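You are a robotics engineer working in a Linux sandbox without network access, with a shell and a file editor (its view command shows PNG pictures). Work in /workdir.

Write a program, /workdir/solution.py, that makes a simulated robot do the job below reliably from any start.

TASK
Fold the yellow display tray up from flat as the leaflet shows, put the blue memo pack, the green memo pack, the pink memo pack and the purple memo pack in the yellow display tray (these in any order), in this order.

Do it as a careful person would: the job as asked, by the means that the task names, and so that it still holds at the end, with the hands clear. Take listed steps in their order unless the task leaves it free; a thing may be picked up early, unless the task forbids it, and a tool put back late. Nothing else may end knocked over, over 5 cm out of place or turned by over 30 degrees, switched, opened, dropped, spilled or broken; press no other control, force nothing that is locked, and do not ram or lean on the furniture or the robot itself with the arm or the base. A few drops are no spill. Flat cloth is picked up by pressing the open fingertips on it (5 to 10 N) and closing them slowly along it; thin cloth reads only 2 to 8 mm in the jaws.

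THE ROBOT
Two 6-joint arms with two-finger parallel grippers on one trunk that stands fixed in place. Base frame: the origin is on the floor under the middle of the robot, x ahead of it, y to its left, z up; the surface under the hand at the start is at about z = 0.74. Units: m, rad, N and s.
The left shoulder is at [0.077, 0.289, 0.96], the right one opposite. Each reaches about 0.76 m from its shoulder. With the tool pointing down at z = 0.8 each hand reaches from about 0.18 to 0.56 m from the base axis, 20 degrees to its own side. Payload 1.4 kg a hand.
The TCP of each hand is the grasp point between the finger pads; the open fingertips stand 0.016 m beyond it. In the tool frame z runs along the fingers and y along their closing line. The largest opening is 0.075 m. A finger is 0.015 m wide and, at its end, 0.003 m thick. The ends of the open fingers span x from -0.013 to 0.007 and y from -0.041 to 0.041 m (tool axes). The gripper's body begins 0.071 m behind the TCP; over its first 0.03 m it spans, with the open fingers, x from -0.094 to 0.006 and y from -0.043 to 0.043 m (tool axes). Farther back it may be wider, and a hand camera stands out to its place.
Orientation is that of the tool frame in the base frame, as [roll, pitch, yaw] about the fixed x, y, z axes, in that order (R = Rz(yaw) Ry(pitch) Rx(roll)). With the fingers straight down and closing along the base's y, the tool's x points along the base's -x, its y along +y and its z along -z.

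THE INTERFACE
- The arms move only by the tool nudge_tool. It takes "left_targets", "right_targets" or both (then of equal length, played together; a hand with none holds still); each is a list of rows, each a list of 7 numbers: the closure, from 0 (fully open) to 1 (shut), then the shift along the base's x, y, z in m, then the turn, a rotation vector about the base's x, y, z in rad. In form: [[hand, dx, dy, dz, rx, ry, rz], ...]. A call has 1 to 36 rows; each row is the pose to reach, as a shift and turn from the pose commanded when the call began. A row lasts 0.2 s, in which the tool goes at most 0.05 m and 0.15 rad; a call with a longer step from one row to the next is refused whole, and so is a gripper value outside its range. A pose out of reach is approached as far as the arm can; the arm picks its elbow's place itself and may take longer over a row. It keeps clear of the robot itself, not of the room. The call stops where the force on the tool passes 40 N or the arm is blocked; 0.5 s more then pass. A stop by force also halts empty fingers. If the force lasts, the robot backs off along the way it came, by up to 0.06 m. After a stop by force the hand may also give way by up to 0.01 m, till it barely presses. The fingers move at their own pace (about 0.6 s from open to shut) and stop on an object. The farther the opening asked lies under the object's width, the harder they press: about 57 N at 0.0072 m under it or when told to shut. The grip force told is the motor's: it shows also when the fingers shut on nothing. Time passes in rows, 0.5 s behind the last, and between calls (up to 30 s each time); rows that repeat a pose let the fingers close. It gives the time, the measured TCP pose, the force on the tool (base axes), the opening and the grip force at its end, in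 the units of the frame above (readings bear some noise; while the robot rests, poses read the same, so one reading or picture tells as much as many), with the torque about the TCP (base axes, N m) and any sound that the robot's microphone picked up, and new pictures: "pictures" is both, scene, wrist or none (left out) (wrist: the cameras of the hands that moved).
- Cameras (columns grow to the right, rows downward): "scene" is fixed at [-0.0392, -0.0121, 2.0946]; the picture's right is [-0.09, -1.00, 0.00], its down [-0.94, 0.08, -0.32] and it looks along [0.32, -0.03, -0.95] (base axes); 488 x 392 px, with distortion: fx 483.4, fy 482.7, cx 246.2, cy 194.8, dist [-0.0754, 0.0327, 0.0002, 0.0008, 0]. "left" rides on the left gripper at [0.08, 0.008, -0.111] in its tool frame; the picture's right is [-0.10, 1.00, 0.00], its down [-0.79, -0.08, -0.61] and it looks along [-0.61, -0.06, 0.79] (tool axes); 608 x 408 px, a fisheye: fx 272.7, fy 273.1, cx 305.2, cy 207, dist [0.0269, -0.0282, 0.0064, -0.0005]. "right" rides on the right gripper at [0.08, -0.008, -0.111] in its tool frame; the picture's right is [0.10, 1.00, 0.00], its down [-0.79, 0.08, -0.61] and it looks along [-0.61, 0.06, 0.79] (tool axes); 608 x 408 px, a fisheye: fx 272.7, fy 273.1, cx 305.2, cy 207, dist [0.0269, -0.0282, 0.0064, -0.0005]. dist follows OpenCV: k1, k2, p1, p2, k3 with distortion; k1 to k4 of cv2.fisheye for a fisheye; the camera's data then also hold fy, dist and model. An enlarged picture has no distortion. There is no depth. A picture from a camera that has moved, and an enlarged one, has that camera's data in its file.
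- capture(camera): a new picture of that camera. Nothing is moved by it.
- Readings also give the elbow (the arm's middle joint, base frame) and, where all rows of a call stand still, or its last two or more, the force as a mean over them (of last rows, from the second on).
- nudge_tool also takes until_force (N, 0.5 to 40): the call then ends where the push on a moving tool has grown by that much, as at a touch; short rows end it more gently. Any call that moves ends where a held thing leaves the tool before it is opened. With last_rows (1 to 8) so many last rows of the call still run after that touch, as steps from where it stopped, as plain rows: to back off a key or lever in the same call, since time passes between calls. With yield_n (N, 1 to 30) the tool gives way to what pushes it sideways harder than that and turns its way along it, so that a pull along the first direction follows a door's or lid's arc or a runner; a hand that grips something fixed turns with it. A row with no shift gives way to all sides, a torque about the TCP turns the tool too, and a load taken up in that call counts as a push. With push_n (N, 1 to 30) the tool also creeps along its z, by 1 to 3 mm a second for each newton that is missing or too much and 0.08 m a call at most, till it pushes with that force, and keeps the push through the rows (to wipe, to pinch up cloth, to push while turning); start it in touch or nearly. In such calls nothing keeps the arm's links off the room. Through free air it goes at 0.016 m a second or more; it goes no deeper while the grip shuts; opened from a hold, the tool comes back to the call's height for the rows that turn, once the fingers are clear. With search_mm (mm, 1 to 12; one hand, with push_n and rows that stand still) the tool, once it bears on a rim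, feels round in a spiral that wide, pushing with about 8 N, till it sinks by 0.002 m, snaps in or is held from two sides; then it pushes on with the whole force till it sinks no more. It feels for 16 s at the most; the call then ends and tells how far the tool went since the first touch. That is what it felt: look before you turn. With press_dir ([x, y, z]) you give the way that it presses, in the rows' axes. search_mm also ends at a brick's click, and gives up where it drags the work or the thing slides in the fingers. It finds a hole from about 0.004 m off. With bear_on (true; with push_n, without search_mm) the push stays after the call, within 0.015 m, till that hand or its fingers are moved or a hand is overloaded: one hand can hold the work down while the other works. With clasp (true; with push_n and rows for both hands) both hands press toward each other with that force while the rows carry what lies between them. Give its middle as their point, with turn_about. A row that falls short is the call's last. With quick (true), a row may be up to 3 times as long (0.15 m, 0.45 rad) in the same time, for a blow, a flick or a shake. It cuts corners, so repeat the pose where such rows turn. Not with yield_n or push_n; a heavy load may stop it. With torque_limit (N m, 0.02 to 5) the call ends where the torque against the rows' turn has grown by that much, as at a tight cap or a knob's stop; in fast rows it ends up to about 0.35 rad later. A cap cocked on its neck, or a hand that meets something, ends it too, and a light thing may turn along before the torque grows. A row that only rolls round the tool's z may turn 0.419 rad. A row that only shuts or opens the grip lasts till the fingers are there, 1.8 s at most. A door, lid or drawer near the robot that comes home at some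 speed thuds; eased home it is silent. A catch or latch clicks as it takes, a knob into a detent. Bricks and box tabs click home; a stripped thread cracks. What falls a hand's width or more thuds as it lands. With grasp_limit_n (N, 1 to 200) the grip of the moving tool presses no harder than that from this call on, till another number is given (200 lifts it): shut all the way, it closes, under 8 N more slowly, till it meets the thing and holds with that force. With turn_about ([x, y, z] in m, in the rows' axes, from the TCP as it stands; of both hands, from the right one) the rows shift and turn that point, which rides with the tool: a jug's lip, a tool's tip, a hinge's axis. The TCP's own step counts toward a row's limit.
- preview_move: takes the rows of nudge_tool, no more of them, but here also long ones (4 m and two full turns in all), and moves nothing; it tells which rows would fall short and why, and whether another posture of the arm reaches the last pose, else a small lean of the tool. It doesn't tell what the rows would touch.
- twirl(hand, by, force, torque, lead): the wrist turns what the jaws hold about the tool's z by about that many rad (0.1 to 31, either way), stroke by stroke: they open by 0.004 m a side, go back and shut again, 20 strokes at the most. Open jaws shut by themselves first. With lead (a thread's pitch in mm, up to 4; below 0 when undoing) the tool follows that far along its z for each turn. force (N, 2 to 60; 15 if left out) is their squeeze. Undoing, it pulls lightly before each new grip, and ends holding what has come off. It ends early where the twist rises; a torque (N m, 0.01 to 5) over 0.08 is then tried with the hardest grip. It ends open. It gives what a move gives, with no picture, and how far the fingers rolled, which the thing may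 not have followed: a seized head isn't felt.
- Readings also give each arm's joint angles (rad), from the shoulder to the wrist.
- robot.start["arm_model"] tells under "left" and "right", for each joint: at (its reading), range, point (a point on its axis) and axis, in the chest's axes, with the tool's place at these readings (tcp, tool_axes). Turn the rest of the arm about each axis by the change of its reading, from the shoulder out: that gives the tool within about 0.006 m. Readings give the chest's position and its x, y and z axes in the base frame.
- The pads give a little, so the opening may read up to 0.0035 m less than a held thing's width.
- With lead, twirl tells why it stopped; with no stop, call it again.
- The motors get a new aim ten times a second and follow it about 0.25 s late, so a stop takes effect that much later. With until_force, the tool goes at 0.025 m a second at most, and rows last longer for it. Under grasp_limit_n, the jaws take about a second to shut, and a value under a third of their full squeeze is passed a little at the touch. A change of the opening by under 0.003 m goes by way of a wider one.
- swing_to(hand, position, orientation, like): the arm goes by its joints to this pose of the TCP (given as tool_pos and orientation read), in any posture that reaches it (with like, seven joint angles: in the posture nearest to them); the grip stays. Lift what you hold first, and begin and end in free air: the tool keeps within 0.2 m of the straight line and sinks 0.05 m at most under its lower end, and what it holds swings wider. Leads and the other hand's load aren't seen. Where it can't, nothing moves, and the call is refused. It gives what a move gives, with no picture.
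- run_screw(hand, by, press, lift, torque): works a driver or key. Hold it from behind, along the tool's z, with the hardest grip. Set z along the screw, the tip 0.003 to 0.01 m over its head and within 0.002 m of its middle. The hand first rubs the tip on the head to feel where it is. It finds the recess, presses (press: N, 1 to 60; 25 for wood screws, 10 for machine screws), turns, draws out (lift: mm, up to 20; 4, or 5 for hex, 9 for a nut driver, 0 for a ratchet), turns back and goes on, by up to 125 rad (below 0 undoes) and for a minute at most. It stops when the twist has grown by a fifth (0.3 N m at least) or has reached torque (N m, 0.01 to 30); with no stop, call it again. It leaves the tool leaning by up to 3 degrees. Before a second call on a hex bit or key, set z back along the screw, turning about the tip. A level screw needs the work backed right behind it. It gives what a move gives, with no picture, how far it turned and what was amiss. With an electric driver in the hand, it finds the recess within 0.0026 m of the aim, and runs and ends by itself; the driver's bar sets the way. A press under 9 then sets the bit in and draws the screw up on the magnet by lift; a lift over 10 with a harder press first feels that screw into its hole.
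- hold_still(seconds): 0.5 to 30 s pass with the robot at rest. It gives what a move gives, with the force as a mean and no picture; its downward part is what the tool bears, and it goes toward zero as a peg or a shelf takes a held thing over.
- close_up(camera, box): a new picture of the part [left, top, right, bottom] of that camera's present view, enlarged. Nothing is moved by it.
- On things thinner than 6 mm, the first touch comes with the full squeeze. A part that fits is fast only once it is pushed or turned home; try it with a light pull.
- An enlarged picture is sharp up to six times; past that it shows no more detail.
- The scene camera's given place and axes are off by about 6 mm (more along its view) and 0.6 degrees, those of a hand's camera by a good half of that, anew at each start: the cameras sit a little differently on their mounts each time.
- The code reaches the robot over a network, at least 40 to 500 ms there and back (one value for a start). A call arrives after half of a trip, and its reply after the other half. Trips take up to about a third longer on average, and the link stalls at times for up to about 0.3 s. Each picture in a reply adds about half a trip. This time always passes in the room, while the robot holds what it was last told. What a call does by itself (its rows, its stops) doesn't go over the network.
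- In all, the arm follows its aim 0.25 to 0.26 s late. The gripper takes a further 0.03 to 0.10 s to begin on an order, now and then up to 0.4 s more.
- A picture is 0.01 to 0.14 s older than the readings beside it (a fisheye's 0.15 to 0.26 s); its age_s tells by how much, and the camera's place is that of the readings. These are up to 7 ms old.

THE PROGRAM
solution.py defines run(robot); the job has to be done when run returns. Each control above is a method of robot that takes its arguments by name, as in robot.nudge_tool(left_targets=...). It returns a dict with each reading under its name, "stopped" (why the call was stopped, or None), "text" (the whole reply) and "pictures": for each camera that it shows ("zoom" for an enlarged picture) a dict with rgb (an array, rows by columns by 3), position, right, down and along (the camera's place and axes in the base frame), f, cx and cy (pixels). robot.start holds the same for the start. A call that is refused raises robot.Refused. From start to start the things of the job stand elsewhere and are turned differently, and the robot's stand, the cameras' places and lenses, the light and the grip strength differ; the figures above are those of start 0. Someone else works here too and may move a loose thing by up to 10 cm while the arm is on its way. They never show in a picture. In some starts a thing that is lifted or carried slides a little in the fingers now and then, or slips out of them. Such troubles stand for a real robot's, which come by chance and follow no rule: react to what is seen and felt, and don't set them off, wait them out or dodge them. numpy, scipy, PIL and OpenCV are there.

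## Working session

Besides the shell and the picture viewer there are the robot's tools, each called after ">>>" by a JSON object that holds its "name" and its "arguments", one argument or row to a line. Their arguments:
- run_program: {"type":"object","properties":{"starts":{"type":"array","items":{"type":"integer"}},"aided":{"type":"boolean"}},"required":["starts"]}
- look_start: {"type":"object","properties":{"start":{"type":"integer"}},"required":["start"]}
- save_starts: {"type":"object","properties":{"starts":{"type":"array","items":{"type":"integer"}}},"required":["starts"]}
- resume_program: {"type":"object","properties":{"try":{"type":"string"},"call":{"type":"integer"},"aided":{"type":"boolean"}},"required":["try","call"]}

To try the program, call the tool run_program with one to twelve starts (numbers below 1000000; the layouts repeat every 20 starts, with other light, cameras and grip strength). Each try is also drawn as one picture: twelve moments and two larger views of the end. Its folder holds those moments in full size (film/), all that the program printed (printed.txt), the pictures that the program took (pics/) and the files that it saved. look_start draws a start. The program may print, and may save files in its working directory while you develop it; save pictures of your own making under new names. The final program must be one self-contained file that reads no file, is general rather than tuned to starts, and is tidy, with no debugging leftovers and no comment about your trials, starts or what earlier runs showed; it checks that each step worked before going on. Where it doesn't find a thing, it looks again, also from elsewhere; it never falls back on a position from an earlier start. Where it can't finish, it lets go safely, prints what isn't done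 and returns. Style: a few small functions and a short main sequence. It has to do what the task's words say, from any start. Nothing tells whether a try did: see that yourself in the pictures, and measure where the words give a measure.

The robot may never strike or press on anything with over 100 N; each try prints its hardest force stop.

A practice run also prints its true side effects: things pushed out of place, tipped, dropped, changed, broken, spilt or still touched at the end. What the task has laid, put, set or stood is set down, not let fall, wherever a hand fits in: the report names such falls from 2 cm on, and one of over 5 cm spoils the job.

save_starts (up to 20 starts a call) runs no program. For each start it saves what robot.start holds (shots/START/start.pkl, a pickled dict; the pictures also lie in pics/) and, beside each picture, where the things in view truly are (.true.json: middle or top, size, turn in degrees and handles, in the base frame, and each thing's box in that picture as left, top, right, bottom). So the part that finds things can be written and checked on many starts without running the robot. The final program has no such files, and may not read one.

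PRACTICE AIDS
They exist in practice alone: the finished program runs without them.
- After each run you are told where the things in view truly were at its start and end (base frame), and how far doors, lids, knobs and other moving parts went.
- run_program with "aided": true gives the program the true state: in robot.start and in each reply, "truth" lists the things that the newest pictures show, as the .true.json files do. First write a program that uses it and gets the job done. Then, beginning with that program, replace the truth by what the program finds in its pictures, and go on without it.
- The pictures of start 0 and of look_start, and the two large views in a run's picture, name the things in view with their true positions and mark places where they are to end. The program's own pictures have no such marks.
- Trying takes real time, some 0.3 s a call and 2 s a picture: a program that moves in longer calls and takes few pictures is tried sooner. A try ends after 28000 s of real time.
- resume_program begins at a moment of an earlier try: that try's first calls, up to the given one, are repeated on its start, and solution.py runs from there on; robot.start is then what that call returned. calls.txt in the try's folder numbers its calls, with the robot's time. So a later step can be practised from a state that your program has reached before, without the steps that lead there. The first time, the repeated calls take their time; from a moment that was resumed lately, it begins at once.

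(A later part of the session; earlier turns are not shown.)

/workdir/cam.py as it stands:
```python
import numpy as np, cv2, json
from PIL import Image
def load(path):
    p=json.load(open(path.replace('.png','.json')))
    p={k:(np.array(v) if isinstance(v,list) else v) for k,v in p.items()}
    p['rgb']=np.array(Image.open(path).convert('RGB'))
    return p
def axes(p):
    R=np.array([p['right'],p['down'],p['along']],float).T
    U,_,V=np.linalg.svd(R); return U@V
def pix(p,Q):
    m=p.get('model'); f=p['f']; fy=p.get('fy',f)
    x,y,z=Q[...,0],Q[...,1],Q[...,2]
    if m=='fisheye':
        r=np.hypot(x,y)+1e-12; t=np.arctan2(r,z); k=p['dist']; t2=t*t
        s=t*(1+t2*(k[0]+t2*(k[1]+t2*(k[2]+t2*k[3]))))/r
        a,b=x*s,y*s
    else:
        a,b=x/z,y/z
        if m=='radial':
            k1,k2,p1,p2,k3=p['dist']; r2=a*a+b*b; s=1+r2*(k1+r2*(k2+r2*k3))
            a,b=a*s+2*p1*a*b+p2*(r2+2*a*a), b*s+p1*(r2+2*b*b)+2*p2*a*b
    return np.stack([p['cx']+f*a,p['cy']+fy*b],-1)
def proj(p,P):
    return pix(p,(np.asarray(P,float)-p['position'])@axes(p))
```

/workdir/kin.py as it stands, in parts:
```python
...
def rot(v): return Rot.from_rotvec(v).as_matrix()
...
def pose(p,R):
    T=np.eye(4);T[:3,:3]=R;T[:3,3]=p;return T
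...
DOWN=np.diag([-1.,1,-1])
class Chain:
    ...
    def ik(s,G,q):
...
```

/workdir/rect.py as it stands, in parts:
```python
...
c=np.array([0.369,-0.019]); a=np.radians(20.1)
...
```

>>> {"name": "run_program", "arguments": {
  "starts": [16],
  "aided": true
}}

```text
start 16: the program ran to its end; ended at 293 s after 65 calls; force stops 0; side effects: none; picture: runs/018_start16/film.png
truly, at the start (base frame, m): yellow display tray middle [0.447, 0.046, 0.741], turned -110.0 degrees; blue memo pack middle [0.389, 0.402, 0.754], turned 148.0 degrees; yellow display tray inside top [0.451, 0.045, 0.743], turned -110.0 degrees; green memo pack middle [0.572, 0.364, 0.754], turned 176.0 degrees; pink memo pack middle [0.42, -0.288, 0.754], turned 175.0 degrees; purple memo pack middle [0.597, -0.352, 0.754], turned 61.0 degrees; yellow display tray left front ear middle [0.387, 0.238, 0.741], turned to 0.0 degrees (shut 90.0, open 0.0); yellow display tray front wall middle [0.331, 0.088, 0.741], turned to 0.0 degrees (shut 90.0, open 0.0); yellow display tray right front ear middle [0.278, -0.063, 0.741], turned to 0.0 degrees (shut 90.0, open 0.0); yellow display tray right inner wall middle [0.38, -0.139, 0.741], turned to 0.0 degrees (shut 90.0, open 0.0); yellow display tray right wall top middle [0.389, -0.113, 0.741], turned to 0.0 degrees (shut 90.0, open 0.0); yellow display tray right outer wall middle [0.398, -0.088, 0.741], turned to 0.0 degrees (shut 90.0, open 0.0); yellow display tray left outer wall middle [0.495, 0.181, 0.741], turned to 0.0 degrees (shut 90.0, open 0.0); yellow display tray left wall top middle [0.505, 0.206, 0.741], turned to 0.0 degrees (shut 90.0, open 0.0); yellow display tray left inner wall middle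 [0.514, 0.232, 0.741], turned to 0.0 degrees (shut 90.0, open 0.0); yellow display tray right back ear middle [0.507, -0.145, 0.741], turned to 0.0 degrees (shut 90.0, open 0.0)
truly, at the end (base frame, m): yellow display tray middle [0.448, 0.046, 0.741], turned -110.0 degrees; blue memo pack middle [0.389, 0.402, 0.754], turned 148.0 degrees; yellow display tray inside top [0.451, 0.045, 0.743], turned -110.0 degrees; green memo pack middle [0.572, 0.364, 0.754], turned 176.0 degrees; pink memo pack middle [0.42, -0.288, 0.754], turned 175.0 degrees; purple memo pack middle [0.597, -0.352, 0.754], turned 61.0 degrees; yellow display tray left outer wall middle [0.496, 0.18, 0.742], turned to 0.0 degrees (shut 90.0, open 0.0); yellow display tray back wall middle [0.563, 0.005, 0.742], turned to 0.0 degrees (shut 90.0, open 0.0); yellow display tray front wall middle [0.332, 0.088, 0.742], turned to 0.0 degrees (shut 90.0, open 0.0); yellow display tray right inner wall middle [0.381, -0.139, 0.742], turned to -0.0 degrees (shut 90.0, open 0.0); yellow display tray left wall top middle [0.505, 0.206, 0.742], turned to -0.0 degrees (shut 90.0, open 0.0); yellow display tray right wall top middle [0.39, -0.113, 0.742], turned to -0.0 degrees (shut 90.0, open 0.0); yellow display tray right outer wall middle [0.399, -0.088, 0.742], turned to 0.0 degrees (shut 90.0, open 0.0); yellow display tray left inner wall middle [0.515, 0.231, 0.742], turned to -0.0 degrees (shut 90.0, open 0.0); yellow display tray left back ear middle [0.616, 0.155, 0.742], turned to 0.0 degrees (shut 90.0, open 0.0); yellow display tray left front ear middle [0.388, 0.238, 0.742], turned to 0.0 degrees (shut 90.0, open 0.0)
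truly, parts that move: yellow display tray left front ear turns from 90 (shut) to 0 (open) degrees: 0 at the start, 0 to 0 on the way, 0 at the end; yellow display tray front wall turns from 90 (shut) to 0 (open) degrees: 0 at the start, 0 to 0 on the way, 0 at the end; yellow display tray right front ear turns from 90 (shut) to 0 (open) degrees: 0 at the start, 0 to 0 on the way, 0 at the end; yellow display tray right inner wall turns from 90 (shut) to 0 (open) degrees: 0 at the start, 0 to 0 on the way, -0 at the end; yellow display tray right wall top turns from 90 (shut) to 0 (open) degrees: 0 at the start, 0 to 0 on the way, -0 at the end; yellow display tray right outer wall turns from 90 (shut) to 0 (open) degrees: 0 at the start, 0 to 0 on the way, 0 at the end; yellow display tray left outer wall turns from 90 (shut) to 0 (open) degrees: 0 at the start, 0 to 0 on the way, 0 at the end; yellow display tray left wall top turns from 90 (shut) to 0 (open) degrees: 0 at the start, 0 to 0 on the way, -0 at the end
```

```bash
cd /workdir && cat $(ls -d runs/* | tail -1)/log.txt
```

```text
  look left 174 0.07 sd 0.9 [-2.4 18.8 39.4] -> [-4.6 22.8 34.3]
  look left 158 0.1 sd 0.5 [-1.4 19.4 11.4] -> [-3.4 16.5 12.6]
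press 25 1 22
  look left 156 0.11 sd 0.4 [-6.  19.5 -2.1] -> [-4.4 17.5  2.7]
20.2 [-4.3 17.5  2.7] [-3.4 -0.1 23.1] [0.447, 0.046, 0.741] -110.0 None
28.0 [-4.3 17.5  2.7] [-3.1  0.2 23.4] [0.447, 0.046, 0.741] -110.0 None
35.8 [-4.2 17.5  2.7] [-2.6  0.2 23.5] [0.447, 0.046, 0.741] -110.0 None
43.6 [-4.3 17.5  2.7] [-2.5  0.7 23.4] [0.447, 0.046, 0.741] -110.0 None
51.4 [-4.2 17.5  2.7] [-2.5 -0.8 23.3] [0.447, 0.046, 0.741] -110.0 None
59.2 [-4.2 17.5  2.7] [-3.   0.8 23.1] [0.447, 0.046, 0.741] -110.0 None
67.0 [-4.2 17.5  2.8] [-1.5 -1.1 23.6] [0.447, 0.046, 0.741] -110.0 None
74.8 [-4.2 17.5  2.8] [-2.   0.  23.9] [0.447, 0.046, 0.741] -110.0 None
  look left 149 0.07 sd 0.7 [-0.2 18.9 40.4] -> [-0.8 21.  35. ]
  look left 154 0.08 sd 0.4 [-2.4 20.1 10.4] -> [-2.9 19.8 10.8]
press 25 0.5 22
  look left 151 0.09 sd 0.4 [-5.8 21.2 -3.5] -> [-2.7 19.9  2.5]
91.7 [-2.7 19.7  2.5] [-0.6  1.5 25. ] [0.447, 0.046, 0.741] -110.0 None
99.5 [-2.6 19.6  2.5] [-2.5  0.8 25.4] [0.447, 0.046, 0.741] -110.0 None
107.3 [-2.7 19.4  2.5] [-2.   0.3 25.3] [0.447, 0.046, 0.741] -110.0 None
115.1 [-2.8 19.2  2.5] [-1.8  0.6 24. ] [0.447, 0.046, 0.741] -110.0 None
122.9 [-2.7 18.9  2.7] [-1.9 -0.4 24. ] [0.447, 0.046, 0.741] -110.0 None
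130.7 [-2.8 18.8  2.7] [-0.8  0.8 24.1] [0.447, 0.046, 0.741] -110.0 None
138.5 [-2.8 18.6  2.7] [-1.7  0.3 25.4] [0.448, 0.046, 0.741] -110.0 None
146.3 [-2.8 18.6  2.7] [-1.7  0.3 24.8] [0.448, 0.046, 0.741] -110.0 None
  look left 145 0.12 sd 1.6 [-1.3 18.6 39.4] -> [ 0.7 24.7 31.8]
  look left 142 0.1 sd 1.2 [-1.2 21.  11.4] -> [-3.3 22.4 12.1]
press 0 0.5 22
  look left 151 0.09 sd 0.9 [-6.6 21.7 -7.5] -> [-3.  22.6 -0.9]
164.2 [-2.9 22.8 -0.9] [ 0.7 -1.  23.7] [0.448, 0.046, 0.741] -110.0 None
172.0 [-2.8 23.1 -0.8] [ 0.4 -0.6 22.5] [0.448, 0.046, 0.741] -110.0 None
179.8 [-2.7 23.2 -0.8] [ 0.5  0.6 24. ] [0.448, 0.046, 0.741] -110.0 None
187.6 [-2.5 23.2 -0.7] [ 0.9 -0.1 23. ] [0.448, 0.046, 0.741] -110.0 None
195.4 [-1.1 23.1  0.3] [-1.6 -0.2 23.5] [0.448, 0.046, 0.741] -110.0 None
203.2 [-1.  23.1  0.3] [ 0.1  0.6 23.6] [0.448, 0.046, 0.741] -110.0 None
211.0 [-1.  23.1  0.3] [-0.5  0.5 23.5] [0.448, 0.046, 0.741] -110.0 None
218.8 [-1.  23.2  0.3] [-0.9  1.  23.1] [0.448, 0.046, 0.741] -110.0 None
  look left 155 0.07 sd 1.2 [-1.  21.3 38.6] -> [-6.5 15.1 31.3]
  look left 163 0.09 sd 0.8 [-2.2 20.  10.4] -> [-1.5 18.5 13. ]
press 25 1 10
  look left 156 0.09 sd 0.5 [-2.5 20.4  0. ] -> [-1.3 19.6  2.5]
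235.7 [-1.3 19.6  2.4] [-2.1 -0.1 14.2] [0.448, 0.046, 0.741] -110.0 None
243.5 [-1.2 19.6  2.4] [-1.9 -0.1 14.4] [0.448, 0.046, 0.741] -110.0 None
251.3 [-1.2 19.6  2.4] [-2.1 -0.3 14.1] [0.448, 0.046, 0.741] -110.0 None
259.1 [-1.2 19.6  2.4] [-0.4 -0.4 14.4] [0.448, 0.046, 0.741] -110.0 None
266.9 [-1.2 19.6  2.4] [-1.8  0.3 14.6] [0.448, 0.046, 0.741] -110.0 None
274.6 [-1.2 19.6  2.4] [-2.   0.4 14.2] [0.448, 0.046, 0.741] -110.0 None
282.4 [-1.1 19.6  2.4] [-0.8  0.4 14.3] [0.448, 0.046, 0.741] -110.0 None
290.2 [-1.1 19.6  2.4] [-1.   0.1 14.4] [0.448, 0.046, 0.741] -110.0 None
```

```bash
cd /workdir && cat rect.py; cat > reach.py <<'E'
from kin import *
import pickle
st=pickle.load(open('shots/0/start.pkl','rb')); c=Chain(st,'right'); print(np.degrees(c.rng).round(), c.pt.round(3))
for yaw in(0,90,-90,115):
  for z in(0.745,0.80,0.87):
    o=[]
    for lean in(45,30,15,0,-15,-30,-45,-60,-75):
        ok=[r for r in np.arange(0.1,0.8,0.01) if c.ik(pose(np.array([0.077+r,-0.289,z])-rot([0,np.radians(lean),0])@DOWN@[0,0,.016],rot([0,np.radians(lean),0])@rot([0,0,np.radians(yaw)])@DOWN),np.r_[0,c.q0[1:5],np.radians(yaw)])[1]]
        o.append(f'{lean}:{min(ok):.2f}-{max(ok):.2f}' if ok else f'{lean}:none')
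    print(yaw,z,' '.join(o))
E
python3 reach.py
```

```text
from cam import *
c=np.array([0.369,-0.019]); a=np.radians(20.1)
U=np.array([np.cos(a),np.sin(a)]);V=np.array([-np.sin(a),np.cos(a)])
for n,(v0,v1) in (('008',(0.24,0.06)),('009',(-0.06,-0.24))):
    p=load(f'runs/002_start0/pics/{n}_zoom.png')
    s=5000
    u=0.16-np.arange(int(0.32*s))/s; v=v0-np.arange(int((v0-v1)*s))/s
    uu,vv=np.meshgrid(u,v,indexing='ij')
    P=np.dstack([c[0]+uu*U[0]+vv*V[0],c[1]+uu*U[1]+vv*V[1],0*uu+0.743])
    m=proj(p,P).astype(np.float32)
    im=cv2.remap(p['rgb'],m[...,0],m[...,1],cv2.INTER_CUBIC)
    for i in range(0,im.shape[0],50):
        for j in range(0,im.shape[1],50): cv2.circle(im,(j,i),1,(255,255,255),-1)
        cv2.putText(im,str(round(u[i]*1000)),(2,i),0,0.4,(255,255,255))
    for j in range(0,im.shape[1],50): cv2.putText(im,str(round(v[j]*1000)),(j,12),0,0.4,(255,255,255))
    Image.fromarray(im).save(f'v/r{n}.png')
[[-148.  173.]
 [ -88.  118.]
 [   2.  175.]
 [ -88.   88.]
 [   2.  178.]
 [-118.  118.]] [[ 0.06  -0.3    0.919]
 [ 0.079 -0.293  0.96 ]
 [ 0.169 -0.257  1.206]
 [ 0.403 -0.163  1.191]
 [ 0.439 -0.149  1.117]
 [ 0.403 -0.164  1.081]]
0 0.745 45:0.10-0.25 30:0.10-0.33 15:0.10-0.40 0:0.10-0.47 -15:0.10-0.54 -30:0.18-0.60 -45:0.24-0.66 -60:0.32-0.71 -75:0.47-0.74
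0 0.8 45:0.10-0.23 30:0.10-0.31 15:0.10-0.39 0:0.10-0.46 -15:0.10-0.53 -30:0.11-0.60 -45:0.22-0.66 -60:0.29-0.71 -75:0.42-0.75
0 0.87 45:0.10-0.17 30:0.10-0.26 15:0.10-0.35 0:0.10-0.44 -15:0.10-0.51 -30:0.10-0.58 -45:0.12-0.65 -60:0.12-0.71 -75:0.33-0.75
90 0.745 45:none 30:none 15:none 0:0.10-0.51 -15:0.14-0.58 -30:0.21-0.64 -45:0.26-0.69 -60:0.10-0.73 -75:0.10-0.74
90 0.8 45:none 30:none 15:none 0:0.10-0.50 -15:0.10-0.57 -30:0.17-0.64 -45:0.26-0.69 -60:0.10-0.73 -75:0.10-0.75
90 0.87 45:none 30:none 15:0.10-0.10 0:0.10-0.48 -15:0.10-0.55 -30:0.10-0.62 -45:0.10-0.68 -60:0.10-0.73 -75:0.10-0.76
-90 0.745 45:0.10-0.27 30:0.10-0.36 15:0.10-0.44 0:0.10-0.12 -15:0.15-0.23 -30:none -45:none -60:none -75:0.18-0.21
-90 0.8 45:0.10-0.24 30:0.10-0.33 15:0.10-0.43 0:0.10-0.10 -15:0.16-0.21 -30:0.19-0.30 -45:none -60:none -75:0.19-0.21
-90 0.87 45:0.10-0.16 30:0.10-0.27 15:0.10-0.38 0:0.10-0.11 -15:0.11-0.16 -30:0.22-0.29 -45:0.22-0.28 -60:none -75:none
115 0.745 45:none 30:none 15:none 0:none -15:none -30:none -45:none -60:none -75:0.18-0.20
115 0.8 45:none 30:none 15:none 0:none -15:none -30:0.20-0.20 -45:none -60:none -75:0.19-0.20
115 0.87 45:none 30:none 15:none 0:0.10-0.10 -15:0.10-0.11 -30:none -45:0.23-0.24 -60:none -75:none
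```

```bash
cd /workdir && cat > top.py <<'E'
from cam import *
import sys
from PIL import ImageDraw
xs=np.arange(0.95,0.05,-0.004); ys=np.arange(0.75,-0.8,-0.004)
G=np.stack(np.broadcast_arrays(xs[:,None],ys[None],0.74),-1)
T=[]
for n in range(20):
    p=load(f'shots/{n}/pics/000_scene.png'); m=proj(p,G).astype(np.float32)
    im=cv2.remap(p['rgb'],m[...,0],m[...,1],cv2.INTER_LINEAR)
    for x in(0.2,0.6): im[int((0.95-x)/0.004),::3]=(255,0,0)
    im[::3,int(0.75/0.004)]=(255,0,0)
    cv2.putText(im,str(n),(3,15),0,0.5,(255,255,0),1); T.append(im)
Image.fromarray(np.vstack([np.hstack(T[i:i+4]) for i in range(0,20,4)])).save('v/a.png')
E
python3 top.py
```

```text
(no output)
```

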